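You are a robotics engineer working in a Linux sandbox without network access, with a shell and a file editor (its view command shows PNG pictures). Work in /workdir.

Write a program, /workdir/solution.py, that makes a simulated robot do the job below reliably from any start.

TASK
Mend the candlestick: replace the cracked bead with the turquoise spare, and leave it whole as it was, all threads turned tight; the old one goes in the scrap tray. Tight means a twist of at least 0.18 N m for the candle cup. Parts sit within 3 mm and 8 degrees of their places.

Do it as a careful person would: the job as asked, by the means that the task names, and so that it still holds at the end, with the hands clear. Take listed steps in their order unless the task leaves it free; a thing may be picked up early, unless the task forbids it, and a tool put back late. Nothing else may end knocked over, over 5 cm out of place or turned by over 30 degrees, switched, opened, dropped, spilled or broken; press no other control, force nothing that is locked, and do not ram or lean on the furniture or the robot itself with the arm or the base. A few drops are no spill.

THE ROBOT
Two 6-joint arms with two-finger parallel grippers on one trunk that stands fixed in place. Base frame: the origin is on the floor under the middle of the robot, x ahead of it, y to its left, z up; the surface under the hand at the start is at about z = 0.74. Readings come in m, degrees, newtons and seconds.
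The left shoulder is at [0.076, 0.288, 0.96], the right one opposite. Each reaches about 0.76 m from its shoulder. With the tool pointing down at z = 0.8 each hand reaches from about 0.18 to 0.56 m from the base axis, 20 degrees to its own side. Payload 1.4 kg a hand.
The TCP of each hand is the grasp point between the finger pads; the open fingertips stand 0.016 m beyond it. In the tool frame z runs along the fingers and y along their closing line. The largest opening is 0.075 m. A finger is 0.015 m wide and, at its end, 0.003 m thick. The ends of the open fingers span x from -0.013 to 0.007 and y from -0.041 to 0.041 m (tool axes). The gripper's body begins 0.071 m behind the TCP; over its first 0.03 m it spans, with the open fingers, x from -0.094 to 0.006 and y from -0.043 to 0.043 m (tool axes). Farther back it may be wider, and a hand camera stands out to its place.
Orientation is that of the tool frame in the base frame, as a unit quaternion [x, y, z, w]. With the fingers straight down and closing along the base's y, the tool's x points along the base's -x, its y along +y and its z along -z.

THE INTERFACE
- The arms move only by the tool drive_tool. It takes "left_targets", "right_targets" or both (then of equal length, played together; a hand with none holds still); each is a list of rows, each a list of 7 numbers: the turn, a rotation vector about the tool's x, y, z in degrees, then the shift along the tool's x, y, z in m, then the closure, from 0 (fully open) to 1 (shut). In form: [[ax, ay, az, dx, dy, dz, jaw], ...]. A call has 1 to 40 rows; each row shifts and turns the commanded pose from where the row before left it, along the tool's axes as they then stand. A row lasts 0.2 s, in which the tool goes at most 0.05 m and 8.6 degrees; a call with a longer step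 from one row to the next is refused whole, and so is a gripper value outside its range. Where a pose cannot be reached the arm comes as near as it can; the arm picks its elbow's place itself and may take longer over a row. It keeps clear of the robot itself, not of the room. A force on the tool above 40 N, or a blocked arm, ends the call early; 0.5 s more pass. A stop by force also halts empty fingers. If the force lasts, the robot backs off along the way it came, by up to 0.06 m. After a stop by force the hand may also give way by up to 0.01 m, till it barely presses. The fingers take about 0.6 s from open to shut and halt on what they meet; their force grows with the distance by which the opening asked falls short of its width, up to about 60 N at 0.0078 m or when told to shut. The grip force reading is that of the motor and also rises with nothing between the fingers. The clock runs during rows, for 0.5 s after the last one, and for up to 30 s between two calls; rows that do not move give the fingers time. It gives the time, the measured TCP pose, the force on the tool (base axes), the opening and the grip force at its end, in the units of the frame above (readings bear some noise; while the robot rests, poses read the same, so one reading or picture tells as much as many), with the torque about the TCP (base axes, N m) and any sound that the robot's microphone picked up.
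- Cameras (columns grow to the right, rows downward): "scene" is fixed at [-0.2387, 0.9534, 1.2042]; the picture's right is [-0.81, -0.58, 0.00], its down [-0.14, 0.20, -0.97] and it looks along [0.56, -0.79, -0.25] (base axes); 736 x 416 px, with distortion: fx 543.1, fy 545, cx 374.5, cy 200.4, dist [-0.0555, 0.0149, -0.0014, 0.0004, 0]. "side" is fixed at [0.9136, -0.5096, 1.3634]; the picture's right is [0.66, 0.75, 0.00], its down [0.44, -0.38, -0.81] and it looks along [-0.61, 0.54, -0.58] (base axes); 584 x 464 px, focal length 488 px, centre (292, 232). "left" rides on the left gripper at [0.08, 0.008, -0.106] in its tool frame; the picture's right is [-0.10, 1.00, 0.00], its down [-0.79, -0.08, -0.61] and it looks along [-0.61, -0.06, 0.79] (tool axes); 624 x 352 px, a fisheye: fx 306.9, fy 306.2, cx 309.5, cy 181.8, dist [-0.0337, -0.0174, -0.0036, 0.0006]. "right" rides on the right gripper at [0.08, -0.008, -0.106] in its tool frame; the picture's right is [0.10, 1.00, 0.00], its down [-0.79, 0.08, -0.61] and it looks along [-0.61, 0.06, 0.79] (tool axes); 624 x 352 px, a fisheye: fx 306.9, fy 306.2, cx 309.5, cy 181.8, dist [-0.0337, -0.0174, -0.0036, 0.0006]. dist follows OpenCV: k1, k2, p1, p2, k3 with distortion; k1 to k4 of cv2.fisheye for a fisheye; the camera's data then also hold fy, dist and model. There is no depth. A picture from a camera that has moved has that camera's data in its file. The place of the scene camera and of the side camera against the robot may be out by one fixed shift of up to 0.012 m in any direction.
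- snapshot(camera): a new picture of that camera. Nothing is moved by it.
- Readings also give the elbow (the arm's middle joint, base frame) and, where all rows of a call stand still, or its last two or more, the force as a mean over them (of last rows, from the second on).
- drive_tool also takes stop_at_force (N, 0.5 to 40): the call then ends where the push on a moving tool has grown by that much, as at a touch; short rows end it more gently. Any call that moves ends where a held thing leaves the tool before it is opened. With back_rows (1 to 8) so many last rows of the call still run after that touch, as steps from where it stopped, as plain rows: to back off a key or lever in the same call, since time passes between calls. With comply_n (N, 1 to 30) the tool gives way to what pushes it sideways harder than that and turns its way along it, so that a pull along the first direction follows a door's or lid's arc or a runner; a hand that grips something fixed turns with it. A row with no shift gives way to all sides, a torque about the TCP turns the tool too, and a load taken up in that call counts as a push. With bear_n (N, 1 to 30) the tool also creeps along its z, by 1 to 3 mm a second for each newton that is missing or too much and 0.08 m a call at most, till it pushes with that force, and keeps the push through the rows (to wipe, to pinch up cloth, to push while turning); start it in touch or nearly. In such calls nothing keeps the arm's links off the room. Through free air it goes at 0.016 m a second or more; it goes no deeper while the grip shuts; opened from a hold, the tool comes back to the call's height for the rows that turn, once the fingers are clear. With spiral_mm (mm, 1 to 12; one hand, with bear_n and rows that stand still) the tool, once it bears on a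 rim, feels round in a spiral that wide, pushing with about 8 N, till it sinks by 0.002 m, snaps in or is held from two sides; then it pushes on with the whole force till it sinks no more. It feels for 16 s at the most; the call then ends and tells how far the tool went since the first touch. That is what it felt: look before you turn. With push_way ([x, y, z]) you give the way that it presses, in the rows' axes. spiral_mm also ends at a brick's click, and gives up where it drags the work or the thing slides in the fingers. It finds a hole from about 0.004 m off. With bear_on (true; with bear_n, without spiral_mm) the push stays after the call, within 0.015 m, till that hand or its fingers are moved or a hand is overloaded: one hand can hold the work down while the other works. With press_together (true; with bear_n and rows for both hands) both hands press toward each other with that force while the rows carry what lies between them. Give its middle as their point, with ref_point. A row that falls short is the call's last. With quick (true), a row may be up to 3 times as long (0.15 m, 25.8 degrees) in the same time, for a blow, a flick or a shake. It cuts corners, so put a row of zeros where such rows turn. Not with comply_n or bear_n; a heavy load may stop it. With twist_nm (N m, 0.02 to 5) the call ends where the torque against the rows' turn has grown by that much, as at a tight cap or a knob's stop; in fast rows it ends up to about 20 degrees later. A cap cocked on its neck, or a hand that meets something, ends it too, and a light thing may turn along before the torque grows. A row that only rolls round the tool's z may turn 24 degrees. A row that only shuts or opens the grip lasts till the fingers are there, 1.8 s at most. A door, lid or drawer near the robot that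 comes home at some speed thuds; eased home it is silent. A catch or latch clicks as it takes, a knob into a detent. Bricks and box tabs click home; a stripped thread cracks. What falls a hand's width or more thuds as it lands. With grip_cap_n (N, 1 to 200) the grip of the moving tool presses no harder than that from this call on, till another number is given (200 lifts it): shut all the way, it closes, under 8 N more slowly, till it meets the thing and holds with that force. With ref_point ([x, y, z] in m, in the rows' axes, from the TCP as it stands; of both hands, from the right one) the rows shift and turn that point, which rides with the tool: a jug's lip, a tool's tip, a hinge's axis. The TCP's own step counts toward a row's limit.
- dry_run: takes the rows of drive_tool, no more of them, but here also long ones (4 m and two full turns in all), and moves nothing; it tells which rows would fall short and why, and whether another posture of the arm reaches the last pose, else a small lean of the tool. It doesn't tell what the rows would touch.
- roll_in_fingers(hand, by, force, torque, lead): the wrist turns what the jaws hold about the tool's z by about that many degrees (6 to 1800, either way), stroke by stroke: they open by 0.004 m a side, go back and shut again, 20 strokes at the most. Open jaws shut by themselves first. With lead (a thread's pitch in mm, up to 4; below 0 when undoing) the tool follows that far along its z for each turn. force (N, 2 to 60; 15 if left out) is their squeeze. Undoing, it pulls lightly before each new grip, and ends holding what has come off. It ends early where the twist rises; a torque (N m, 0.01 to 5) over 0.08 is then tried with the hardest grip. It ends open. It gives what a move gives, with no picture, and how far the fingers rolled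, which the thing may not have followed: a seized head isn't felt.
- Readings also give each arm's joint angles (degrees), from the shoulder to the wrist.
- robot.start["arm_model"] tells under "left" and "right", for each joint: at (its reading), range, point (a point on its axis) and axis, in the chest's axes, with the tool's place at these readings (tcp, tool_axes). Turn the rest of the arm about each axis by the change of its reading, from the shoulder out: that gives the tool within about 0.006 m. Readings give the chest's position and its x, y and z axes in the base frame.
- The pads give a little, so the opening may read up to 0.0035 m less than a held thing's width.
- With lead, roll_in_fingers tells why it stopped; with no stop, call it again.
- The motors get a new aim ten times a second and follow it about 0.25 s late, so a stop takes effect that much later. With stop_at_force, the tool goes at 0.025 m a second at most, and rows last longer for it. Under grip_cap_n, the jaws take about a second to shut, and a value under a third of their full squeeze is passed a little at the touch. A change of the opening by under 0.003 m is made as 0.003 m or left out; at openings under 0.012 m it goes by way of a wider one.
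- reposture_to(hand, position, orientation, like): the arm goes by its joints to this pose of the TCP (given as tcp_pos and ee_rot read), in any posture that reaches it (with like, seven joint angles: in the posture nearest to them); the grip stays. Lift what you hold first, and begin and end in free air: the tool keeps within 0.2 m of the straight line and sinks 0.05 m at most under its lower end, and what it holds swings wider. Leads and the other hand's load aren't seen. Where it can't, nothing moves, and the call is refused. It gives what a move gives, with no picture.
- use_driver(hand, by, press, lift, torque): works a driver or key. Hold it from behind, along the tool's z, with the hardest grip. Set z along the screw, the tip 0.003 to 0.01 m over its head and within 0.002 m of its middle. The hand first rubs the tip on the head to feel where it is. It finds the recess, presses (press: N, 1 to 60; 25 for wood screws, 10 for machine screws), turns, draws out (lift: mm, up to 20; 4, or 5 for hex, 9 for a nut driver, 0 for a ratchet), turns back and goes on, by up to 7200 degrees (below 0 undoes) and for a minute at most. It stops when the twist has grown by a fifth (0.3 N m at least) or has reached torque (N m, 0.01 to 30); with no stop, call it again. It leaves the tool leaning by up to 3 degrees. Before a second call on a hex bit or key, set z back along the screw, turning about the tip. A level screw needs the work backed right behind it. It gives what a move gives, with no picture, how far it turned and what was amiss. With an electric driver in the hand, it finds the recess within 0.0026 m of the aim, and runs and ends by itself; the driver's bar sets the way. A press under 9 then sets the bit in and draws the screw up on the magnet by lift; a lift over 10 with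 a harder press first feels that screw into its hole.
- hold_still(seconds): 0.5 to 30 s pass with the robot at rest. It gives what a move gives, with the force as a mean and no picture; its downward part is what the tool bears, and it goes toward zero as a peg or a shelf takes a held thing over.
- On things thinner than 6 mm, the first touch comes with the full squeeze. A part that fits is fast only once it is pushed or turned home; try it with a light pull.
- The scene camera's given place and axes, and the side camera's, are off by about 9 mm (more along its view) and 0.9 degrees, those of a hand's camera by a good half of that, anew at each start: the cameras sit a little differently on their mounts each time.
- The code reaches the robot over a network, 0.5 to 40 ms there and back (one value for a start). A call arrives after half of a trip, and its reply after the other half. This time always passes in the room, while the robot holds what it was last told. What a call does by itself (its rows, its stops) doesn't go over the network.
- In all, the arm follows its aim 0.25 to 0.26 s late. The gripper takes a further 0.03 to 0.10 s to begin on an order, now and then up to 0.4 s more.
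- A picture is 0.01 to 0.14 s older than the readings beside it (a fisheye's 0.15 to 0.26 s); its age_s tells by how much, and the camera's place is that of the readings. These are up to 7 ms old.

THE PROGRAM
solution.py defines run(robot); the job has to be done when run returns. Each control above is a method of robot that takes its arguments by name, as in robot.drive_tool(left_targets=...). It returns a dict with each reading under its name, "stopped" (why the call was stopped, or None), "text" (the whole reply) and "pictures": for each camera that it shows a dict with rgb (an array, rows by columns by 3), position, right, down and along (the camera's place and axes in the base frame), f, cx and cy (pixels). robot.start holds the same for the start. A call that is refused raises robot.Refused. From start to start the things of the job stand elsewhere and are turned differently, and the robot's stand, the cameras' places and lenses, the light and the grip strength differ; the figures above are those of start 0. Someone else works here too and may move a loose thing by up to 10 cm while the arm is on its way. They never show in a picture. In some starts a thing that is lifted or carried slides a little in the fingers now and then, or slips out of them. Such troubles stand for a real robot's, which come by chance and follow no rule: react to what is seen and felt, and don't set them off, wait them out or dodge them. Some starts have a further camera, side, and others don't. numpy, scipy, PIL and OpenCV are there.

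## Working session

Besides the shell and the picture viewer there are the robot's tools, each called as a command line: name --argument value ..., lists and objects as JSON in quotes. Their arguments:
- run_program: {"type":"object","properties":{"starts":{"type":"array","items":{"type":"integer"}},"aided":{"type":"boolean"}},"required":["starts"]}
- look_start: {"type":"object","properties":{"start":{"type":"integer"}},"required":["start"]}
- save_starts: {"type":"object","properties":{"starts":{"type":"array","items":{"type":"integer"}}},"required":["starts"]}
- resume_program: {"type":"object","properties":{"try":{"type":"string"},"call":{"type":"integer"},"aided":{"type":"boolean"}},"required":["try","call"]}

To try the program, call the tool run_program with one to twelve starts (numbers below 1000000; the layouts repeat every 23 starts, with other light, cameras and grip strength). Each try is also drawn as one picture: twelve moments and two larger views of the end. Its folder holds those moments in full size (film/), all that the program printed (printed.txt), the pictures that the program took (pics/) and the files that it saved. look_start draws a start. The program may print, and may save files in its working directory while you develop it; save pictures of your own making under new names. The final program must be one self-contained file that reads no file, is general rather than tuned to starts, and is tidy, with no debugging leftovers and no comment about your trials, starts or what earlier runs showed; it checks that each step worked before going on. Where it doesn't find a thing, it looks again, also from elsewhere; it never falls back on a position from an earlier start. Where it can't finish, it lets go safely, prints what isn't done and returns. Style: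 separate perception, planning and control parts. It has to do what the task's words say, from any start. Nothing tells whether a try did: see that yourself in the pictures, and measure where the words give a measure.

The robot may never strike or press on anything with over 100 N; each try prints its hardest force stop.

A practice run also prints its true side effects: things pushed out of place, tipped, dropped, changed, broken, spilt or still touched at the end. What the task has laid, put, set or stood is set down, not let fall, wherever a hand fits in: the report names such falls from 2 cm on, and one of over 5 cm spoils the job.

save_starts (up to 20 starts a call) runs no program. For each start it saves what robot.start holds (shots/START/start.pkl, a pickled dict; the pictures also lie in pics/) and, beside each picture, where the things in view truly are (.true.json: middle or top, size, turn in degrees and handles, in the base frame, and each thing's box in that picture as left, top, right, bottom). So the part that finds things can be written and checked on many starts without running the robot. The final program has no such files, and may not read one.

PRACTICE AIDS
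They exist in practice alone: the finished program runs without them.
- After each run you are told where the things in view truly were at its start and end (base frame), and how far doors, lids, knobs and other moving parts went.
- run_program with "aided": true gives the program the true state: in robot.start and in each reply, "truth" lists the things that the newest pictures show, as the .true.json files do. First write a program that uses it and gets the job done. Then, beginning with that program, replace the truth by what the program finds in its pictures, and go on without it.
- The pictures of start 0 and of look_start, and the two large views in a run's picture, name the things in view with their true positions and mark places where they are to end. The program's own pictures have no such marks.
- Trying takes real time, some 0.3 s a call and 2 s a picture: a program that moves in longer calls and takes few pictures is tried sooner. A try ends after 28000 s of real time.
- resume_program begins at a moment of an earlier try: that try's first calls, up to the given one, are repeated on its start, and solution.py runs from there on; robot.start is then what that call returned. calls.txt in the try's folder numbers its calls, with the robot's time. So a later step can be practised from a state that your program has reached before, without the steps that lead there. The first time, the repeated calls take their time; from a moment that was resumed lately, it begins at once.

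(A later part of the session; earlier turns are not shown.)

```bash
cd /workdir && wc -l src/* && cat src/e_job.py
```

```text
  142 src/a_base.py
  417 src/b_see.py
  117 src/c_plan.py
  231 src/c_plan2.py
  198 src/d_arm.py
  637 src/e_job.py
 1742 total


# ======================================================================================
# Control: the job
# ======================================================================================

CARRY_GRIP, TURN_GRIP, HARDEST_GRIP = 45, 20, 200      # newtons
PITCH = 1 * MM
TIGHT = 0.25            # N m: more than asked, since the twist is only reckoned, yet safe for the thread
BARELY_TIGHT = 0.2      # N m: enough where the foot or the fingers keep slipping sooner
PRESS = 12.0            # N: keeps the foot from spinning while the cup is forced

# Wished views of the candlestick for calibration: swing, tilt (degrees), distance back, height.
CALIBRATION_VIEWS = [(0, 15, 0.12, 0.26), (0, 12, 0.04, 0.24), (50, 12, 0.03, 0.22), (-50, 12, 0.03, 0.22),
                     (-20, 15, 0.15, 0.14), (25, 10, 0.15, 0.11), (0, 12, 0.02, 0.21)]


class Moved(Trouble):
    """A thing isn't where the present plan has it."""


class TwistGauge:
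    """Smooths the wrist's readings into the twist on the cup. The first ones, of the free cup, give the friction."""

    def __init__(self):
        self.readings, self.twists = [], [0.0]

    def add(self, reading):
        self.readings.append(reading)
        friction = np.clip(np.median(self.readings[:25]), 0.02, 0.14) if len(self.readings) > 8 else 0.08
        self.twists.append(np.sum(self.readings[-3:]) / 3 - friction)

    @property
    def peak(self):
        return max(self.twists)


class Job:
    def __init__(self, robot):
        self.robot = robot
        self.arms = [Arm(robot, side) for side in ("left", "right")]    # the first works on the candlestick
        self.arm = self.arms[0]             # the one that is in use
        self.scene = Scene()
        self.part = self.held = None        # what that arm holds, and its pose in the tool frame
        self.held_score = 0.0               # the score of the fit that gave this pose
        self.seated_gap = None              # how the gap under the tight cup reads in the pictures
        self.scrapped = self.tight = False

    def mend(self):
        """Do the next due step till none is left. After a mishap, find out how things stand and go on."""
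        self.survey()
        setbacks, doubtful = Counter(), None
        while not self.tight:
            part, site = self.next_move()
            try:
                if doubtful is not None:
                    self.recover(doubtful)
                    doubtful = None
                elif part in self.scene.stack and site == "rod":
                    self.tighten()
                else:
                    self.transfer(part, site)
            except Trouble as trouble:
                setbacks[str(trouble)] += 0.4 if isinstance(trouble, Moved) else 1
                if max(setbacks.values()) > 3.9 or sum(setbacks.values()) > 20:
                    raise
                print(f"Setback: {trouble}.")
                if doubtful is None and not isinstance(trouble, Moved):
                    doubtful = part
        self.inspect()

    def next_move(self):
        """The part to handle next, and where it is to go: onto the "table", into the "tray" or onto the "rod"."""
        stack = self.scene.stack
        if self.scrapped:
            return MENDED[min(len(stack), len(MENDED) - 1)], "rod"
        part = self.part or (stack[-1] if CRACKED in stack else CRACKED)
        return part, "tray" if part is CRACKED else "table"

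    # ---- Getting about ----

    def travel(self, goal):
        arm = self.arm
        arm.follow(plan_route(arm, self.scene, goal, hand_balls(arm.opening, self.part, self.held)))

    def view(self, target, swing=0, tilt=12, back=0.06, height=0.2):
        """Go where the camera sees the target and take a picture; None if there is no such place."""
        pose = plan_view(self.arm, self.scene, target, swing * DEG, tilt * DEG, back, height)
        if pose is None:
            return None
        self.travel(pose)
        return self.arm.snapshot()

    def rest(self):
        arm = self.arm
        yaw = np.sign(arm.chain.base[1]) * 20 * DEG
        self.travel(frame([*(arm.chain.base + heading(yaw) * 0.24)[:2], 1.02], attitude(yaw, 8 * DEG)))

    def use(self, arm):
        if arm is not self.arm:
            self.rest()
            self.arm = arm
        if not arm.calibrated:
            self.calibrate_arm()

    def sweep(self):
        """Pictures of the table all round the arm in use."""
        base = self.arm.chain.base * [1, 1, 0] + UP * self.scene.table_z
        for radius, tilt, back in ((0.38, 3, 0.1), (0.52, 15, 0.14)):
            for inward in (15, 45, -15):
                picture = self.view(base + heading(-np.sign(base[1]) * inward * DEG) * radius, 0, tilt, back, 0.24)
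                if picture is not None:
                    yield picture

    def fixed_pictures(self):
        return [Picture(self.robot.snapshot(camera=name)["pictures"][name])
                for name in self.robot.start["pictures"] if name not in ("left", "right")]

    # ---- Finding things ----

    def survey(self):
        """Find the candlestick, choose and calibrate the arm for it, and find all else that the job needs."""
        scene = self.scene
        pictures = [arm.snapshot() for arm in self.arms] + self.fixed_pictures()
        fits = [find_candlestick(picture, scene.stack, TABLE_Z, 4 * DEG if picture.fisheye else 1.5 * DEG)
                for picture in pictures]
        places = [apply(fit.pose, fit.pivot) for fit in fits if fit is not None]
        if places:
            scene.foot = np.r_[np.median(places, axis=0)[:2], TABLE_Z]
        else:
            self.search_candlestick()
        self.arms.sort(key=lambda arm: flat_distance(arm.chain.base, scene.foot))
        self.arm = self.arms[1]
        self.use(self.arms[0])
        self.map_table()
        if scene.tray is None:
            self.search_tray()
        if SPARE not in scene.loose:
            self.search(SPARE, None)

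    def search_candlestick(self):
        first = self.arm
        for self.arm in self.arms if self.part is None and not first.calibrated else [first]:
            for picture in self.sweep():
                if self.part is not None:
                    hide_parts(picture, [self.part], self.arm.pose @ self.held)
                fit = find_candlestick(picture, with_rod(self.scene.stack), self.scene.table_z,
                                       (1 if self.arm.calibrated else 4) * DEG)
                if fit is not None:
                    self.scene.foot = np.r_[apply(fit.pose, fit.pivot)[:2], self.scene.table_z]
                    return
            self.rest()
        raise Trouble("the candlestick can't be found")

    def measure_mount(self):
        """Find how the camera sits on the hand from the look of the fingers."""
        arm, results = self.arm, []
        for swing in (0, 40, -40):
            self.view(self.scene.foot + UP * 0.065, swing, 15, 0.12, 0.26)
            shots = []
            for opening in (0.025, 0.05, MAX_OPENING):
                arm.set_opening(opening)
                arm.stay(1)
                shots.append((arm.snapshot(), arm.opening))
            results.append(fit_mount(shots, arm.mount))
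            if results[-1][1] > 0.5:
                break
        arm.set_mount(max(results, key=lambda result: result[1])[0])

    def calibrate_arm(self):
        """Learn the errors of the arm in use from views of the candlestick."""
        arm, scene = self.arm, self.scene
        shared_foot = scene.foot if any(other.calibrated for other in self.arms) else None
        self.measure_mount()
        for _ in range(4):
            arm.chain, sightings, misfits = arm.nominal.with_errors(Chain.USUAL), [], [np.inf]
            for wish in CALIBRATION_VIEWS:
                picture = self.view(scene.foot + UP * 0.065, *wish)
                doubt = (1.5 if sightings else 4) * DEG
                fit = picture and find_candlestick(picture, with_rod(scene.stack), scene.table_z, doubt)
                if fit is None:
                    continue
                if len(sightings) > 1 and flat_distance(apply(fit.pose, fit.pivot), scene.foot) > 0.03:
                    arm.chain, sightings = arm.nominal.with_errors(Chain.USUAL), []     # it has been moved
                sightings.append((arm.q, arm.slack, fit._replace(pose=inverse(picture.pose) @ fit.pose)))
                arm.chain, scene.foot, misfits = calibrate(arm.chain, arm.mount, sightings, scene.foot)
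                arm.calibrated = len(sightings) > 3
            if len(sightings) >= 5 and max(misfits) < 3:
                break
            arm.calibrated = False
            if not sightings:
                self.search_candlestick()
        else:
            raise Trouble(f"the {arm.side} arm couldn't be calibrated")
        if shared_foot is not None:         # bring this arm into the other's frame
            shift = (shared_foot - scene.foot) * (1 if flat_distance(shared_foot, scene.foot) < 0.06 else UP)
            arm.chain, scene.foot = arm.chain.shifted(shift), scene.foot + shift

    def map_table(self):
        """Note where the table is bare, and where the tray and the spare are if they show."""
        arm, scene = self.arm, self.scene
        base = np.r_[arm.chain.base[:2], scene.table_z]
        pictures = [self.view(base + heading(arm.chain.bearing(scene.foot) + turn * DEG) * 0.38, 0, 2, 0.11, 0.23)
                    for turn in (25, -5, -35) * np.sign(-base[1:2])]
        pictures = [picture for picture in pictures if picture is not None]
        scene.bare = np.max([scene.bare * 0] + [bare_radius(picture, scene.table_z) for picture in pictures], axis=0)
        for picture in pictures:
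            self.note_tray(picture)
        for place in agreed_places([self.sightings(picture, SPARE) for picture in pictures], 0.015)[:1]:
            scene.loose[SPARE] = place

    def note_tray(self, picture, least=0.5):
        pose, score = find_tray(picture, self.scene.table_z)
        if score > least:
            self.scene.tray = pose
        return score > least

    def sightings(self, picture, part):
        """Fits of what may be this loose part, leaving out the things known to be something else."""
        scene = self.scene
        hide_parts(picture, with_rod(scene.stack), frame(scene.foot))
        others = [(place, 0.02) for other, place in scene.loose.items() if other is not part]
        if part is SPARE and self.scrapped:
            self.note_tray(picture)
            others.append((scene.tray[:3, 3], 0.06))
        return [fit for fit in find_loose(picture, part, scene.table_z, 0.0 if picture.fisheye else 1.5 * DEG)
                if all(flat_distance(fit.pose[:3, 3], place) > radius for place, radius in others)]

    def search(self, part, near):
        """Look for a loose part, first round the place where it was, then all over the table."""
        self.arm.set_opening(MAX_OPENING)
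        for arm in sorted(self.arms, key=lambda arm: arm is not self.arm):
            self.use(arm)
            close = [] if near is None else (self.view(near, swing, 8, 0.07, 0.21) for swing in (0, 35, -35))
            seen = []
            for picture in itertools.chain(close, self.sweep()):
                seen.append([] if picture is None else self.sightings(picture, part))
                places = agreed_places(seen, 0.015)
                if places:
                    self.scene.loose[part] = places[0]
                    return
        raise Trouble(f"the {part.name} can't be found")

    def search_tray(self):
        if any(self.note_tray(picture, 0.4) for picture in self.fixed_pictures()):
            return
        for arm in sorted(self.arms, key=lambda arm: arm is not self.arm)[:1 if self.part else 2]:
            self.use(arm)
            if any(self.note_tray(picture) for picture in self.sweep()):
                return
        raise Trouble("the scrap tray can't be found")

    def see_candlestick(self, picture, stack=None):
        """The place of the foot as seen from close by. Raises Moved if it stands elsewhere."""
        scene = self.scene
        parts = with_rod(stack or scene.stack)
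        fit = fit_parts(picture, parts, frame(scene.foot), 8, 0.5 * DEG, 2 * MM)
        if fit.score < 0.5:
            fit = find_candlestick(picture, parts, scene.table_z, 0.7 * DEG)
        if fit is None:
            self.withdraw()
            self.search_candlestick()
            raise Moved("the candlestick wasn't in its place")
        foot = apply(fit.pose, UP * ROD_TOP) - UP * ROD_TOP
        shift = flat_distance(foot, scene.foot)
        scene.foot = np.r_[foot[:2], scene.table_z]
        if shift > 0.012:
            raise Moved("the candlestick has been moved")
        return foot

    def see_held(self, picture):
        """Measure anew how the part sits in the fingers, and hide it in the picture."""
        arm, part = self.arm, self.part
        if arm.opening < part.height * 0.6:
            raise Trouble(f"the {part.name} has slipped out of the fingers")
        guess = arm.pose @ self.held
        fit = fit_held(picture, part, guess, arm.pose)
        if fit.score < 0.3:
            raise Trouble(f"the {part.name} doesn't show in the fingers")
        rolled = angle_between(fit.pose[:3, 2], guess[:3, 2]) > 5 * DEG
        middle = apply(fit.pose, fit.pivot)
        self.held_score = fit.score if rolled else max(fit.score, self.held_score)
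        if fit.score < 0.85 * self.held_score:      # a poorer fit tells the part's direction, but not its distance
            middle = on_upright(picture, middle, apply(guess, fit.pivot))
        self.held = inverse(arm.pose) @ frame(middle, (fit.pose if rolled else guess)[:3, :3]) @ frame(-fit.pivot)
        hide_parts(picture, [part], fit.pose)
        return picture

    def see_gap(self, picture, part):
        """How far the part stands over its seat at the top of the stack; infinite if it doesn't show there."""
        guess = frame(self.scene.foot + UP * (part.seat + (3 * MM if part is CUP else 0)))
        fit = fit_parts(picture, [part], guess, 10, 0.7 * DEG, 4 * MM, 2 * MM)
        if fit.score > 0.3:
            hide_parts(picture, [part], fit.pose)
        foot = self.see_candlestick(picture, [other for other in self.scene.stack if other is not part])
        middle = on_upright(picture, apply(fit.pose, fit.pivot), foot)
        return middle[2] - fit.pivot[2] - foot[2] - part.seat if fit.score > 0.3 else np.inf

    # ---- Moving parts ----

    def transfer(self, part, site):
        """Make one move of the part toward the site."""
        scene, places = self.scene, []
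        if site == "tray" and scene.tray is None:
            self.search_tray()
        if self.part is None:
            if part not in scene.stack and part not in scene.loose:
< truncated lines 316-335 >
...t stands at this pose."""
        arm = self.arm
        arm.settle(tool)
        arm.grip(CARRY_GRIP)
        if abs(arm.opening - 2 * part.radius + 2.2 * MM) > 3 * MM:
            raise Trouble(f"the fingers missed the {part.name}")
        self.part, self.held, self.held_score = part, inverse(arm.pose) @ pose, 0.0
        self.held[1, 3] = -self.held[1, 2] * part.waist

    def let_go(self):
        self.arm.relax()
        self.arm.set_opening(self.arm.opening + 0.014)
        self.part = self.held = None

    def pick_up(self, part, plan):
        arm, scene = self.arm, self.scene
        place = scene.loose[part]
        self.travel(raised(tool_pose(plan.held, place, plan.yaw), HOVER["table"]))
        arm.set_opening(2 * part.radius + 0.012)
        for height in (0.02, 0.0):
            fit = fit_loose(arm.snapshot(), part, frame(place), 2.5 * MM)
            if fit.score < 0.38:
                self.withdraw()
                self.search(part, scene.loose.pop(part))
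                raise Moved(f"the {part.name} wasn't in its place")
            scene.loose[part] = apply(fit.pose, fit.pivot) - fit.pivot
            if flat_distance(scene.loose[part], place) > 0.012:
                raise Moved(f"the {part.name} is a little way off")
            place = scene.loose[part]
            tool = tool_pose(plan.held, place, plan.yaw)
            arm.move(raised(tool, height), 0.012)
        self.take(part, frame(place), tool)
        del scene.loose[part]
        arm.move(raised(arm.pose, HOVER["table"]), 0.012)
        self.see_held(arm.snapshot())

    def set_down(self, place, yaw, site):
        arm, scene, part = self.arm, self.scene, self.part
        self.travel(raised(tool_pose(self.held, place, yaw), HOVER[site]))
        picture = self.see_held(arm.snapshot())
        if site == "tray":
            expected = scene.tray[:3, 3]
            if not self.note_tray(picture, 0.35):
                scene.tray = None
                raise Moved("the tray wasn't in its place")
            if flat_distance(scene.tray[:3, 3], expected) > 0.008:
                raise Moved("the tray is a little way off")
        else:
            under = flat_distance(CELLS, place) < part.radius + 0.008
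            if np.nansum(clutter(picture, scene.table_z)[under]) > 0.3 * under.sum():
                scene.bare[flat_distance(CELLS, place) < 0.04] = 0
                raise Moved("something lies where the part was to go")
        tool = tool_pose(self.held, place, yaw)
        arm.move(raised(tool, 8 * MM), 0.012)
        for depth in (3, 7, 11, 15):         # go down till the table holds the hand back
            arm.move(raised(tool, -depth * MM), 4 * MM, learn=False)
            if arm.position[2] > tool[2, 3] - (depth - 2) * MM:
                break
        place = (arm.pose @ self.held)[:3, 3]
        self.let_go()
        scene.loose[part] = place
        arm.move(raised(arm.pose, HOVER[site] + 5 * MM), 0.012)
        fit = fit_loose(arm.snapshot(), part, frame(place))
        if fit.score < 0.35:
            raise Trouble(f"the {part.name} doesn't show where it was set down")
        scene.loose[part] = apply(fit.pose, fit.pivot) - fit.pivot
        self.scrapped |= part is CRACKED and scene.in_tray(scene.loose[part])

    def reach_for(self, part, held, yaw):
        """Bring the open fingers round the topmost part on the rod; gives the part's place."""
        arm, scene = self.arm, self.scene
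        clear = max(ROD_TOP - part.seat, part.height) + (0.018 if part is CUP else 0.012)
        self.travel(raised(tool_pose(held, scene.foot + UP * part.seat, yaw), clear))
        arm.set_opening(2 * part.radius + 0.016)
        for _ in range(2):
            place = self.see_candlestick(arm.snapshot()) + UP * part.seat
            arm.move(tool_pose(held, place, yaw), 0.012)
        return place

    def take_off(self, part, plan):
        """Lift the topmost part off the rod."""
        arm, scene = self.arm, self.scene
        place = self.reach_for(part, plan.held, plan.yaw)
        if part is CUP:
            self.unscrew(plan.held)
        else:
            self.take(part, frame(place), tool_pose(plan.held, place, plan.yaw))
        scene.stack.pop()
        underside = (arm.pose @ self.held)[2, 3]
        arm.move(raised(arm.pose, scene.foot[2] + ROD_TOP + HOVER["rod"] - underside), 6 * MM, learn=False)
        self.see_candlestick(self.see_held(arm.snapshot()))

    def miss(self, gap):
        """The shift that would bring the held part's hole to this height over the rod's tip."""
        foot = self.see_candlestick(self.see_held(self.arm.snapshot()))
        return foot + UP * (ROD_TOP + gap) - (self.arm.pose @ self.held)[:3, 3]

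    def thread(self, yaw, aside):
        """Aim the held part's hole at the rod's tip, or this far aside, and dip it; tells whether it went on."""
        arm, gap, dip = self.arm, 3.5 * MM, 5.5 * MM
        shift = self.miss(gap + 3 * MM)
        arm.move(tool_pose(self.held, (arm.pose @ self.held)[:3, 3] + shift, yaw), 8 * MM)
        for _ in range(10):
            shift = self.miss(gap)
            drift = arm.shoulder_way()[:2] * (gap + 1 * MM - shift[2])
            if abs(shift[2]) > 2 * MM:
                arm.sink(-shift[2])
            elif np.linalg.norm(shift[:2] + aside[:2] + drift) > 0.7 * MM:
                arm.nudge(shift[:2] + aside[:2] + drift)
            else:
                break
        shift[2] -= gap
        for _ in range(2):
            arm.sink(dip - shift[2])
            shift = self.miss(0.0)
            if shift[2] > 1.8 * MM and np.linalg.norm(shift[:2]) < 2.5 * MM:
                return True
        arm.sink(-0.012)
        return False

    def put_on(self, yaw):
        """Thread the held part onto the rod and lower it to its seat."""
        arm, scene, part = self.arm, self.scene, self.part
        self.travel(tool_pose(self.held, scene.foot + UP * (ROD_TOP + HOVER["rod"]), yaw))
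        if not any(self.thread(yaw, heading(yaw) * aside * MM) for aside in (0, 0, 1.8, -1.8, 0)):
            raise Trouble(f"the {part.name} won't go onto the rod")
        if part is CUP:
            self.start_thread()
        else:
            start = (arm.pose @ self.held)[2, 3] - scene.foot[2]
            for height in np.linspace(start, part.seat - 1 * MM, int((start - part.seat) / 0.014) + 2)[1:]:
                arm.move(frame(scene.foot + UP * height - (arm.pose @ self.held)[:3, 3]) @ arm.pose, 5 * MM, learn=False)
                if (arm.pose @ self.held)[2, 3] - scene.foot[2] > height + 7 * MM:
                    raise Trouble(f"the {part.name} doesn't slide down the rod")
        self.let_go()
        scene.stack.append(part)
        self.withdraw()
        if abs(self.see_gap(arm.snapshot(), part)) > (9 if part is CUP else 3.5) * MM:
            raise Trouble(f"the {part.name} isn't on its seat")

    # ---- The cup's thread ----

    def line_up(self, held, yaw):
        """Swing the open hand round the cup to this heading, ready to grip; gives the gap under the cup."""
        arm, scene = self.arm, self.scene
        arm.swing(scene.foot, yaw - tool_heading(arm.pose))
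        gap = self.see_gap(arm.snapshot(), CUP)
        if not -2.5 * MM < gap < 9 * MM:
            raise Trouble("the candle cup doesn't show on the rod")
        if self.seated_gap is None:
            self.seated_gap = np.clip(gap, -1 * MM, 1 * MM)
        arm.settle(tool_pose(held, scene.foot + UP * (CUP.seat + gap), yaw), 1.2 * MM, 1.8 * MM, 3)
        return gap - self.seated_gap

    def bear_down(self, press):
        """Grip the cup hard and press on it; gives the function that then turns it to an angle from here."""
        arm = self.arm
        arm.grip(HARDEST_GRIP)
        start = arm.pose
        arm.send(np.linspace(arm.command, arm.pushing(arm.q, press), 4)[1:])

        def turn_to(angle):
            q = arm.trace([turn_about(self.scene.foot, UP * angle) @ start])[0]
            arm.send([arm.pushing(q, press)] * 2)
        return turn_to

    def force_down(self, span, press, gauge):
        """One pressed stroke in small steps, till the cup is tight; tells whether the foot or the fingers slipped."""
        turn_to, turn, strained = self.bear_down(press), 0.0, 0
        while turn < span and gauge.peak < TIGHT and strained < 20:
            turn += (2 if gauge.peak > 0.06 else 5) * DEG
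            turn_to(-turn)
            gauge.add(self.arm.torque[2])
            strained += gauge.twists[-1] > 0.12
        self.arm.relax()
        return strained >= 20

    def unscrew(self, held):
        """Turn the cup till it is free of its thread; ends holding it."""
        arm, scene = self.arm, self.scene
        low, high = stroke_ends(arm, scene, held, scene.foot + UP * CUP.seat)
        gaps = []
        for stroke in range(int(12 * 2 * np.pi / (high - low))):
            gaps.append(self.line_up(held, low))
            if stroke % 3 == 0 and gaps[-1] < 0.7 * MM:
                turn_to = self.bear_down(PRESS)
                for turn in np.arange(5, 31, 5) * DEG:
                    turn_to(turn)
                arm.relax()
            else:
                arm.grip(TURN_GRIP)
            turn = high - tool_heading(arm.pose)
            arm.swing(scene.foot, turn, PITCH * turn / (2 * np.pi))
            if gaps[-1] > 4.8 * MM:
                arm.grip(CARRY_GRIP)
                arm.sink(-4 * MM)
                gap = self.see_gap(arm.snapshot(), CUP)
                if max(gaps[-3:]) + 2 * MM < gap - self.seated_gap < np.inf:
                    pose = frame(scene.foot + UP * (CUP.seat + gap))
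                    self.part, self.held, self.held_score = CUP, inverse(arm.pose) @ pose, 0.8
                    return
                arm.sink(4 * MM)
            arm.set_opening(0.045)
        raise Trouble("the candle cup doesn't come off")

    def start_thread(self):
        """Give the cup, held on the rod's tip, its first turn."""
        arm, scene = self.arm, self.scene
        low, _ = stroke_ends(arm, scene, self.held, scene.foot + UP * (CUP.seat + 6 * MM))
        arm.swing(scene.foot, min(low - tool_heading(arm.pose), 0.0), -0.5 * MM)

    def tighten(self):
        """Screw the cup down, and force it once it is near its seat."""
        self.use(self.arms[0])
        arm, scene = self.arm, self.scene
        _, held, yaw = next(grips(self.arms, scene, CUP, scene.foot + UP * CUP.seat, "rod"), [None] * 3)
        if held is None:
            raise Trouble("the hand can't reach the candle cup")
        self.reach_for(CUP, held, yaw)
        low, high = stroke_ends(arm, scene, held, scene.foot + UP * CUP.seat)
        lead = PITCH * (high - low) / (2 * np.pi)
        gauge, slips = TwistGauge(), 0
        for stroke in range(int(12 * 2 * np.pi / (high - low))):
            gap = self.line_up(held, high)
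            if gauge.readings or min(gap, 7.5 * MM - stroke * lead) < lead + 0.7 * MM:
                slips += self.force_down(high - low, PRESS + 3 * min(slips, 2), gauge)
            else:
                arm.grip(TURN_GRIP)
                arm.swing(scene.foot, low - high, -lead - 0.7 * MM)
            arm.set_opening(0.045)
            if gauge.peak >= (TIGHT if slips < 3 else BARELY_TIGHT):
                break
        else:
            raise Trouble("the candle cup doesn't get tight")
        self.withdraw()
        if self.see_gap(arm.snapshot(), CUP) - self.seated_gap > 2.5 * MM:
            self.transfer(CUP, "table")
            raise Trouble("the candle cup jammed above its seat")
        self.tight = True

    # ---- Mishaps and the end ----

    def withdraw(self):
        """Raise the hand straight up, clear of the candlestick if it is there, else of the table's things."""
        arm, scene = self.arm, self.scene
        top = max(ROD_TOP, scene.stack[-1].seat + scene.stack[-1].height + (6 * MM if CUP in scene.stack else 0))
        lowest = arm.position[2] - FINGER_REACH - (0 if self.part is None else 0.01)
        near = flat_distance(arm.position, scene.foot) < 0.04
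        height = scene.table_z + (top + 0.012 if near else HOVER["table"]) - lowest
        if height > 2 * MM:
            arm.move(raised(arm.pose, height), 0.012, learn=False)

    def get_clear(self):
        """Take the hand away from what it was doing, with the part if that is still in the fingers."""
        arm = self.arm
        arm.stay(4)
        if self.part is not None and arm.opening < self.part.height * 0.6:
            self.part = self.held = None
        if self.part is None:
            arm.set_opening(arm.opening + 0.012)
        self.withdraw()

    def recover(self, part):
        """After a mishap with this part: set it down if it is still held, else find out where it is."""
        scene, last = self.scene, self.scene.loose.get(part, self.arm.position)
        self.get_clear()
        if self.part is not None:
            self.transfer(self.part, "table")
            return
        below = [other for other in scene.stack if other is not part]
        if flat_distance(last, scene.foot) < 0.05 or part in scene.stack:
            self.use(self.arms[0])
            self.arm.set_opening(MAX_OPENING)
            picture = self.view(scene.foot + UP * 0.1, 0, 12, 0.04, 0.24)
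            if picture is not None and self.see_gap(picture, part) < (9 if part is CUP else 4.5) * MM:
                scene.stack = below + [part]
                return
        scene.stack = below
        scene.loose.pop(part, None)
        self.search(part, np.r_[last[:2], scene.table_z])
        self.scrapped |= part is CRACKED and scene.in_tray(scene.loose[part])

    def inspect(self):
        """Take a last look at the whole candlestick, and leave the hands clear of it."""
        picture = self.view(self.scene.foot + UP * 0.08, 0, 15, 0.1, 0.25)
        whole = picture is None or find_candlestick(picture, MENDED, self.scene.table_z, 1 * DEG) is not None
        self.rest()
        if not whole:
            raise Trouble("the candlestick doesn't look whole")

    def give_up(self):
        """Put down what is held, take the hand away, and tell what is left to do."""
        for step in (self.get_clear, lambda: self.part and self.transfer(self.part, "table"), self.rest):
            try:
                step()
            except (Trouble, self.robot.Refused) as trouble:
                print(f"While letting go: {trouble}.")
        left = ["put the cracked bead into the scrap tray"] * (not self.scrapped)
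        left += [f"fit the {part.name}" for part in MENDED if part not in self.scene.stack]
        left += ["tighten the candle cup"] * (not self.tight)
        print("Not done: " + ("; ".join(left) or "the final check") + ".")


def run(robot):
    job = Job(robot)
    try:
        job.mend()
        print("The candlestick is mended and the cracked bead is in the scrap tray.")
    except (Trouble, robot.Refused) as trouble:
        print(f"Giving up: {trouble}.")
        job.give_up()
```

```bash
cd /workdir && cat src/d_arm.py && cat dev/build.sh
```

```text
# ======================================================================================
# Control: one arm
# ======================================================================================

class Stopped(Trouble):
    """The robot ended a move early."""


class Arm:
    """Moves one arm in calibrated coordinates and makes up for the friction in its joints."""

    STIFFNESS = np.array([80.0, 80, 80, 10, 10, 10])    # of the joints, in N m per radian

    def __init__(self, robot, side):
        self.robot, self.side = robot, side
        chest = frame(np.round(robot.start["chest position"], 3), np.array(robot.start["chest axes"]).T)
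        self.nominal = Chain(robot.start["arm_model"][side], chest)
        self.chain = self.nominal.with_errors(Chain.USUAL)
        self.calibrated = False
        self.jaw = 0.0
        self.slack = np.zeros(6)
        self.band = DEG * np.array([0.27, 0.9, 0.55, 0.42, 0.38, 0.37])    # how far a joint trails its command
        self.sag = DEG * np.array([0, 0.18, 0.15, 0, 0, 0])                 # the middle of that dead band
        self.read(robot.start)
        self.command = self.q
        self.aim = None                     # the robot's commanded pose, where it is known
        self.lens = Picture(robot.start["pictures"][side])
        self.set_mount(inverse(self.nominal.forward(self.q)[0]) @ self.lens.pose)

    def set_mount(self, mount):
        """Take this as the camera's pose in the tool frame."""
        self.mount = mount
        hide_hand(self.lens, mount, MAX_OPENING)

    @property
    def margin(self):
        """The distance that the hand keeps from things."""
        return 0.018 if self.calibrated else 0.045

    def read(self, reply):
        value = lambda name: reply[f"{self.side}_{name}"]
        pose = frame(value("tcp_pos"), Rotation.from_quat(value("ee_rot")).as_matrix())
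        coarse = np.radians(value("joint angles"))[JOINTS]
        model, jacobian = self.nominal.forward(coarse)
        weights = 1 / np.array([0.1 * MM] * 3 + [0.05 * DEG] * 3)
        error = weights * np.r_[pose[:3, 3] - model[:3, 3], rot_log(pose[:3, :3] @ model[:3, :3].T)]
        jacobian = jacobian * weights[:, None]
        self.q = coarse + np.linalg.solve(jacobian.T @ jacobian + np.eye(6) / (0.04 * DEG) ** 2, jacobian.T @ error)
        self.opening, self.squeeze = value("grip_width"), value("gripper_force")
        self.force, self.torque = np.array(value("contact_force")), np.array(value("wrist_torque"))

    @property
    def pose(self):
        return self.chain.forward(self.q, self.slack)[0]

    @property
    def position(self):
        return self.pose[:3, 3]

    def synchronise(self):
        """Set the robot's commanded pose to where the arm stands."""
        self.command = np.clip(self.q - self.sag, self.nominal.limits[0] + DEG, self.nominal.limits[1] - DEG)
        self.aim = pose = self.nominal.forward(self.command)[0]
        like = np.zeros(7)
        like[JOINTS] = np.degrees(self.command)
        self.read(self.robot.reposture_to(hand=self.side, position=pose[:3, 3].tolist(), like=like.tolist(),
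                                          orientation=Rotation.from_matrix(pose[:3, :3]).as_quat().tolist()))

    def send(self, commands, **options):
        """Play commanded joint angles, one set a row."""
        if self.aim is None:
            self.synchronise()
        commands = np.clip(commands, self.nominal.limits[0] + 0.3 * DEG, self.nominal.limits[1] - 0.3 * DEG)
        rows = []
        for q in commands:
            pose = self.nominal.forward(q)[0]
            while True:
                step = inverse(self.aim) @ pose
                turn, shift = rot_log(step[:3, :3]) / DEG, step[:3, 3]
                pieces = int(max(np.linalg.norm(turn) / 8.4, np.linalg.norm(shift) / 0.048)) + 1
                turn, shift = np.round(turn / pieces, 2), np.round(shift / pieces, 4)   # as the robot rounds
                rows.append([*turn, *shift, self.jaw])
                self.aim = self.aim @ frame(shift, rot(turn * DEG))
                if pieces == 1:
                    break
        self.command = commands[-1]
        for first in range(0, len(rows), 40):
            reply = self.robot.drive_tool(**{f"{self.side}_targets": np.array(rows[first:first + 40]).tolist()}, **options)
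            self.read(reply)
            if reply["stopped"] or "out of reach" in reply["text"]:
                self.aim = None
                raise Stopped(reply["stopped"] or "a pose is out of reach")

    def pushing(self, q, push):
        """The command at which the joints, held at q, push the tool down with this force."""
        return q - self.sag - push * self.nominal.forward(q)[1][2] / self.STIFFNESS

    def follow(self, path, learn=True):
        """Run through joint angles, leading each joint by its dead band in the way it moves."""
        path = np.array(path)
        start = self.q
        steps = np.diff(np.vstack([start, path]), axis=0)
        lead = np.zeros_like(path)
        for k, step in enumerate(steps):
            lead[k] = np.clip((lead[k - 1] if k else 0) + step / (0.1 * DEG), -1, 1)
        commands = list(path + lead * self.band - self.sag)
        commands += [commands[-1]] * 2 + [path[-1] + 0.3 * lead[-1] * self.band - self.sag]
        self.send(commands)
        for step in list(steps[:-1]) + [steps[-1] + self.q - path[-1]]:
            self.slack = np.clip(self.slack + step / Chain.USUAL[30:], -1, 1)
        if learn:
            miss = np.clip(self.q - path[-1], -0.5 * DEG, 0.5 * DEG) * (np.abs(path[-1] - start) > 0.3 * DEG)
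            self.sag = self.sag + 0.2 * miss
            self.band = np.clip(self.band - 0.2 * miss * lead[-1], 0.1 * DEG, 1.6 * DEG)

    def line(self, goal, stride=0.025, swing=6 * DEG):
        """Joint angles along the straight way from the present pose to the goal."""
        start = self.pose
        shift, turn = goal[:3, 3] - start[:3, 3], rot_log(goal[:3, :3] @ start[:3, :3].T)
        count = int(max(np.linalg.norm(shift) / stride, np.linalg.norm(turn) / swing)) + 1
        return self.trace([frame(start[:3, 3] + s * shift, rot(s * turn) @ start[:3, :3])
                           for s in np.arange(1, count + 1) / count])

    def trace(self, poses):
        path, q, slack = [], self.q, self.slack
        for pose in poses:
            reached = self.chain.solve(pose, q, slack)
            if reached is None:
                raise Trouble(f"the {self.side} arm can't reach {np.round(pose[:3, 3], 3)}")
            slack = np.clip(slack + (reached - q) / Chain.USUAL[30:], -1, 1)
            q = reached
            path.append(q)
        return path

    def move(self, goal, stride=0.025, learn=True):
        self.follow(self.line(goal, stride), learn)

    def swing(self, point, angle, rise=0.0):
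        """Turn the hand about the upright line through the point."""
        start, count = self.pose, int(abs(angle) / (7 * DEG)) + 1
        self.follow(self.trace([raised(turn_about(point, UP * angle * s) @ start, rise * s)
                                for s in np.arange(1, count + 1) / count]), learn=False)

    def nudge(self, shift):
        """Shift the tool sideways by a hair with the wrist alone, whose joints stick least."""
        q = self.q.copy()
        q[3:5] += np.linalg.solve(self.chain.forward(self.q, self.slack)[1][:2, 3:5], shift[:2])
        self.follow([q], learn=False)

    def shoulder_way(self):
        """How far the tool goes sideways and up, for each metre up, when the shoulder alone moves it."""
        way = self.chain.forward(self.q, self.slack)[1][:3, 1]
        return way / way[2]

    def sink(self, depth):
        """Lower the tool with the shoulder alone: that keeps it on a known arc."""
        turn = np.eye(6)[1] * -depth / self.chain.forward(self.q, self.slack)[1][2, 1]
        count = int(abs(depth) / (2 * MM)) + 1
        self.follow(self.q + np.outer(np.arange(1, count + 1) / count, turn), learn=False)

    def settle(self, goal, sideways=0.8 * MM, upward=1.3 * MM, tries=6):
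        """Creep up to the goal."""
        for _ in range(tries):
            error = goal[:3, 3] - self.position
            lean = np.linalg.norm(rot_log(goal[:3, :3] @ self.pose[:3, :3].T))
            if np.linalg.norm(error) > 4 * MM or lean > 1.5 * DEG:
                self.move(goal, 0.012)
            elif abs(error[2]) > upward:
                self.sink(-error[2])
            elif np.linalg.norm(error[:2]) > sideways:
                self.nudge(error)
            else:
                return

    def stay(self, rows, **options):
        if self.aim is None:
            self.synchronise()
        self.send([self.command] * rows, **options)

    def relax(self):
        """Stop pushing."""
        self.send([self.q - self.sag] * 2)

    def set_opening(self, opening):
        self.jaw = 1 - min(opening, MAX_OPENING) / MAX_OPENING
        self.stay(3)

    def grip(self, force):
        self.jaw = 1.0
        self.stay(4, grip_cap_n=force)

    def snapshot(self):
        """A picture from this hand's camera, placed by the calibrated model."""
        picture = Picture(self.robot.snapshot(camera=self.side)["pictures"][self.side])
        picture.pose = self.pose @ self.mount
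        hide_hand(picture, self.mount, self.opening)
        return picture
#!/bin/sh
# usage: build.sh            -> final;  build.sh dev [checkpoint]
cd /workdir
cat src/a_base.py src/b_see.py src/c_plan.py src/c_plan2.py src/d_arm.py src/e_job.py > solution.py
if [ "$1" = dev ]; then
  if [ -n "$2" ]; then sed "s#^RESUME = None#RESUME = '/workdir/$2'#" dev/hook.py >> solution.py; else cat dev/hook.py >> solution.py; fi
fi
python3 -c "exec(open('solution.py').read())"
```

```bash
cd /workdir && sed -n 305,345p src/e_job.py; cat src/c_plan2.py
```

```text
            self.search_tray()
        if self.part is None:
            if part not in scene.stack and part not in scene.loose:
                self.search(part, None)
            self.use(plan_transfer(self.arms, scene, part, site).arm)
            plan = plan_transfer(self.arms, scene, part, site)      # calibration may have changed the arm's reach
            self.use(plan.arm)
            if part in scene.stack:
                self.take_off(part, plan)
            else:
                self.pick_up(part, plan)
            site, places = plan.site, [plan.place] * (plan.site == "table")
        elif site == "rod" and self.arm is not self.arms[0]:
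            site = "table"
        for site in (site, "table"):
            for place in places + destinations(self.arm, scene, part, site):
                yaw = approach(self.arm, scene, part, self.held, place, site)
                if yaw is not None:
                    return self.put_on(yaw) if site == "rod" else self.set_down(place, yaw, site)
        raise Trouble(f"there is no place for the {part.name}")

    def take(self, part, pose, tool):
        """Shut the fingers on the part that stands at this pose."""
        arm = self.arm
        arm.settle(tool)
        arm.grip(CARRY_GRIP)
        if abs(arm.opening - 2 * part.radius + 2.2 * MM) > 3 * MM:
            raise Trouble(f"the fingers missed the {part.name}")
        self.part, self.held, self.held_score = part, inverse(arm.pose) @ pose, 0.0
        self.held[1, 3] = -self.held[1, 2] * part.waist

    def let_go(self):
        self.arm.relax()
        self.arm.set_opening(self.arm.opening + 0.014)
        self.part = self.held = None

    def pick_up(self, part, plan):
        arm, scene = self.arm, self.scene
        place = scene.loose[part]
        self.travel(raised(tool_pose(plan.held, place, plan.yaw), HOVER["table"]))
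        arm.set_opening(2 * part.radius + 0.012)


HOVER = {"table": 0.05, "tray": 0.06, "rod": 0.022}     # how high parts are carried over table, tray and rod's tip
NEAREST = 0.22          # the least distance of the tool from its arm's base
BARE_NEEDED = 0.05      # radius of bare table that a parked part needs

# Balls (x, y, z, radius; tool axes) that cover one finger, and the rest of the hand with its camera.
FINGER_BALLS = MM * np.array([[1, 2, 11, 5], [-4, 4, -3, 10], [-10, 8, -22, 16], [-28, 10, -45, 18], [-4, 13, -52, 16]])
BODY_BALLS = MM * np.array([[x, y, -92, 24] for x in (-76, -44, -12) for y in (-32, 0, 32)]
                           + [[-44, 0, z, 48] for z in (-125, -165, -205)] + [[80, 0, -110, 28], [40, 0, -120, 28]])


class Scene:
    """What is known of the things on the table, in the calibrated frame."""

    def __init__(self):
        self.foot = None                    # middle of the candlestick's underside
        self.stack = list(BROKEN)
        self.loose = {}                     # part -> place of its underside
        self.tray = None                    # pose of the tray's underside
        self.bare = np.zeros(CELLS.shape[:2])

    @property
    def table_z(self):
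        return TABLE_Z if self.foot is None else self.foot[2]

    def in_tray(self, place):
        return self.tray is not None and all(np.abs(apply(inverse(self.tray), place)[:2]) < TRAY_SIZE[:2] / 2 - 0.01)

    def obstacles(self, stick=True, tray=True, without=None):
        """Upright cylinders (x, y, top, radius): the robot's stand and columns, and the things."""
        rows = [[-9.85, 0, 0.92, 10.0], [0.06, 0.3, 1.2, 0.06], [0.06, -0.3, 1.2, 0.06]]
        if stick and self.foot is not None:
            rows += [[*(self.foot + UP * (part.seat + part.height)), part.radius] for part in with_rod(self.stack)]
        if tray and self.tray is not None:
            rows.append([*(self.tray[:3, 3] + UP * TRAY_SIZE[2]), np.linalg.norm(TRAY_SIZE[:2]) / 2])
        rows += [[*(place + UP * part.height), part.radius] for part, place in self.loose.items() if part is not without]
        return np.array(rows)


def hand_balls(opening, part=None, held=None):
    finger = FINGER_BALLS + [0, opening / 2, 0, 0]
    load = [] if part is None else [[*apply(held, UP * part.height / 2), np.hypot(part.radius, part.height / 4)]]
    return np.vstack([finger, finger * [1, -1, 1, 1], BODY_BALLS, *load])


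def clearance(pose, balls, obstacles):
    """The distance from the balls, carried at this tool pose, to each obstacle."""
    centres = apply(pose, balls[:, :3])[:, None]
    aside = flat_distance(centres, obstacles[:, :3]) - obstacles[:, 3]
    above = centres[..., 2] - obstacles[:, 2]
    distance = np.hypot(np.maximum(aside, 0), np.maximum(above, 0)) + np.minimum(np.maximum(aside, above), 0)
    return np.min(distance - balls[:, 3:], axis=0)


def raised(pose, height):
    return frame(UP * height) @ pose


def plan_route(arm, scene, goal, balls):
    """Joint angles along the lowest clear way from the arm's pose to the goal."""
    base = arm.chain.base * [1, 1, 0]
    obstacles = np.vstack([scene.obstacles(), [0, 0, scene.table_z + 0.02, 10.0]])
    start = arm.pose
    needed = np.minimum(arm.margin, np.minimum(clearance(start, balls, obstacles),
                                               clearance(goal, balls, obstacles)) - 2 * MM)

    def polar(pose):
        bearing = arm.chain.bearing(pose[:3, 3])
        axes = rot(-UP * bearing) @ pose[:3, :3]
        swing = tool_heading(axes)
        lean = rot_log(rot(-UP * swing) @ axes @ POINTING_DOWN)
        return np.r_[bearing, flat_distance(pose[:3, 3], base), pose[2, 3], swing, lean]

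    def poses(corners):
        for a, b in zip(corners, corners[1:]):
            count = int(np.ceil(np.max(np.abs(b - a) / [3 * DEG, 0.02, 0.02, *[6 * DEG] * 4])))
            for bearing, radius, z, swing, *lean in np.linspace(a, b, count + 1)[1:]:
                yield frame(base + heading(bearing) * radius + UP * z,
                            rot(UP * (bearing + swing)) @ rot(lean) @ POINTING_DOWN)

    first, last = polar(start), polar(goal)
    ways = [[first, last]]
    for z in np.arange(max(first[2], last[2]), 1.06, 0.02):
        for radii in ((0, 1), (0, 0.48), (0, 0.44), (0, 0.38), (0, 0.3), (0.28, 0.44), (0.33, 0.44), (0.24, 0.24)):
            over = [np.r_[end[0], np.clip(end[1], *radii), z, end[3:]] for end in (first, last)]
            ways.append([first, *over, last])
    for way in ways:
        path = list(poses(way)) or [goal]
        if all((clearance(pose, balls, obstacles) >= needed).all() for pose in path):
            try:
                return arm.trace(path)
            except Trouble:
                continue
    raise Trouble(f"there is no clear way for the {arm.side} arm")


def plan_view(arm, scene, target, swing, tilt, back, height):
    """A tool pose from which the camera sees the target, as near as may be to the wished one.

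    The wish: the hand swung round the target, tilted, that far back from it and that high over the table.
    """
    bearing = arm.chain.bearing(target)
    stage = target - heading(bearing) * max(0.0, flat_distance(target, arm.chain.base) - 0.47)
    points = target + 0.015 * np.vstack([np.eye(3), -np.eye(3)])
    obstacles, balls = scene.obstacles(), hand_balls(MAX_OPENING)
    changes = itertools.product(range(-3, 4), range(-3, 4), range(-4, 7), range(-2, 5))
    for a, b, c, d in sorted(changes, key=lambda change: np.dot(change, change)):
        yaw, z = bearing + swing + a * 15 * DEG, height + d * 0.025
        pose = frame([*(stage - heading(yaw) * (back + c * 0.02))[:2], scene.table_z + z],
                     attitude(yaw, tilt + b * 6 * DEG))
        if (z > 0.08 + arm.margin and flat_distance(pose[:3, 3], arm.chain.base) > NEAREST
                and clearance(pose, balls, obstacles).min() > arm.margin + 0.01
                and arm.lens.shows(arm.lens.project(points, pose @ arm.mount)).all()
                and arm.chain.posture(pose) is not None):
            return pose
    return None


def grasp(part, tilt):
    """The part's pose in the tool frame when it is taken upright with this tilt of the hand."""
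    tip_room = 5 * MM if part.height > 0.02 else 1.2 * MM
    depth = FINGER_REACH - (part.waist - tip_room - 7 * MM * abs(np.sin(tilt))) / np.cos(tilt)
    axes = attitude(0.0, tilt)
    return inverse(frame(UP * part.waist - axes[:, 2] * max(depth, 3 * MM), axes))


def tool_pose(held, place, yaw):
    """The tool pose with this heading that has the held part upright at the place."""
    axes = upright(attitude(yaw, 0.0) @ held[:3, 2]).T @ attitude(yaw, 0.0)
    return frame(place - axes @ held[:3, 3], axes)


def approach(arm, scene, part, held, place, site):
    """The heading from which the arm can take or set the part at a place on the rod, table or tray; or None."""
    if not NEAREST < flat_distance(place, arm.chain.base) < 0.66:
        return None
    rise = HOVER[site] + 0.012 + (ROD_TOP - part.seat if site == "rod" else 0)
    obstacles = scene.obstacles(stick=site != "rod", tray=site != "tray", without=part)
    balls = hand_balls(2 * part.radius + 0.012)
    for swing in (0, 15, -15, 30, -30, 45, -45, 60, -60, 80, -80):
        yaw = arm.chain.bearing(place) + swing * DEG
        pose = tool_pose(held, place, yaw)
        ends = [pose, raised(pose, rise)]
        if (min(clearance(end, balls, obstacles).min() for end in ends) > 0.6 * arm.margin
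                and all(arm.chain.posture(end, 4 * DEG) is not None for end in ends)):
            return yaw
        if swing == 0 and flat_distance(place, arm.chain.base) > 0.4 and arm.chain.posture(pose, 0.0) is None:
            return None
    return None


def parking_places(scene, part, arms):
    """Bare places on the table, the handiest for these arms first."""
    places = CELLS[::3, ::3].reshape(-1, 3) + UP * scene.table_z
    bare = scene.bare[::3, ::3].ravel()
    things = scene.obstacles(without=part)
    room = np.minimum(bare, np.min(flat_distance(places[:, None], things[:, :3]) - things[:, 3], axis=1))
    cost = np.abs(flat_distance(places, scene.foot) - 0.16) - 2 * np.minimum(room, 0.07)
    for arm in arms:
        radius = flat_distance(places, arm.chain.base)
        cost += 2 * np.maximum(radius - 0.38, 0) + 2 * np.maximum(0.28 - radius, 0) + 10 * (radius > 0.58)
    return [places[k] for k in np.argsort(cost)[:150] if room[k] >= BARE_NEEDED and cost[k] < 5]


def destinations(arm, scene, part, site):
    """The places at which this arm might leave the part."""
    if site == "rod":
        return [scene.foot + UP * part.seat]
    if site == "tray":
        middle = scene.tray[:3, 3] + UP * TRAY_FLOOR
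        return [middle + heading(arm.chain.bearing(middle)) * shift for shift in (0, -0.015, 0.015)]
    return parking_places(scene, part, [arm])


Transfer = namedtuple("Transfer", "arm held yaw site place")    # yaw: the heading for taking the part


def grips(arms, scene, part, place, site):
    """The ways (arm, part's pose in the tool frame, heading) to take the part at a place, the best first."""
    for tilt in (14, 18, 10, 22, 5, 26) + (() if site == "rod" else (0, 30, 34)):
        for arm in arms[:1] if site == "rod" else arms:
            held = grasp(part, tilt * DEG)
            yaw = approach(arm, scene, part, held, place, site)
            if yaw is not None:
                yield arm, held, yaw


def plan_transfer(arms, scene, part, site):
    """The next move of a part toward the site: straight there, or else to a stop on the table.

    The first of the arms is the one that works on the candlestick.
    """
    source = (scene.foot + UP * part.seat, "rod") if part in scene.stack else (scene.loose[part], "table")
    takes = list(grips(arms, scene, part, *source))
    if not takes:
        raise Trouble(f"no arm can take the {part.name}")
    for arm, held, yaw in takes:
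        if site == "rod" and (arm is not arms[0] or angle_between(held[:3, 2], -UP) > 27 * DEG):
            continue
        for place in destinations(arm, scene, part, site):
            if approach(arm, scene, part, held, place, site) is not None:
                return Transfer(arm, held, yaw, site, place)

    ends = [] if site == "table" else destinations(arms[0], scene, part, site)
    leaves = [(arm, held) for place in ends for arm, held, _ in grips(arms, scene, part, place, site)]
    for (arm, held, yaw), (onward, onward_held) in itertools.islice(itertools.product(takes, leaves[:3]), 12):
        for place in parking_places(scene, part, [arm, onward])[:40]:
            if (approach(arm, scene, part, held, place, "table") is not None
                    and approach(onward, scene, part, onward_held, place, "table") is not None):
                return Transfer(arm, held, yaw, "table", place)
    raise Trouble(f"the {part.name} can't be brought to the {site}")


def stroke_ends(arm, scene, held, place):
    """The widest pair of headings between which the hand can swing round the cup."""
    bearing = arm.chain.bearing(place)
    obstacles, balls = scene.obstacles(stick=False), hand_balls(0.045)
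    ends = []
    for sign in (-1, 1):
        swing = 0.0
        while swing < 74 * DEG:
            pose = tool_pose(held, place, bearing + sign * (swing + 5 * DEG))
            if (clearance(pose, balls, obstacles).min() < arm.margin
                    or arm.chain.posture(raised(pose, 0.012), 5 * DEG) is None):
                break
            swing += 5 * DEG
        ends.append(bearing + sign * swing)
    if ends[1] - ends[0] < 30 * DEG:
        raise Trouble("the hand has no room to turn the cup")
    return ends
```

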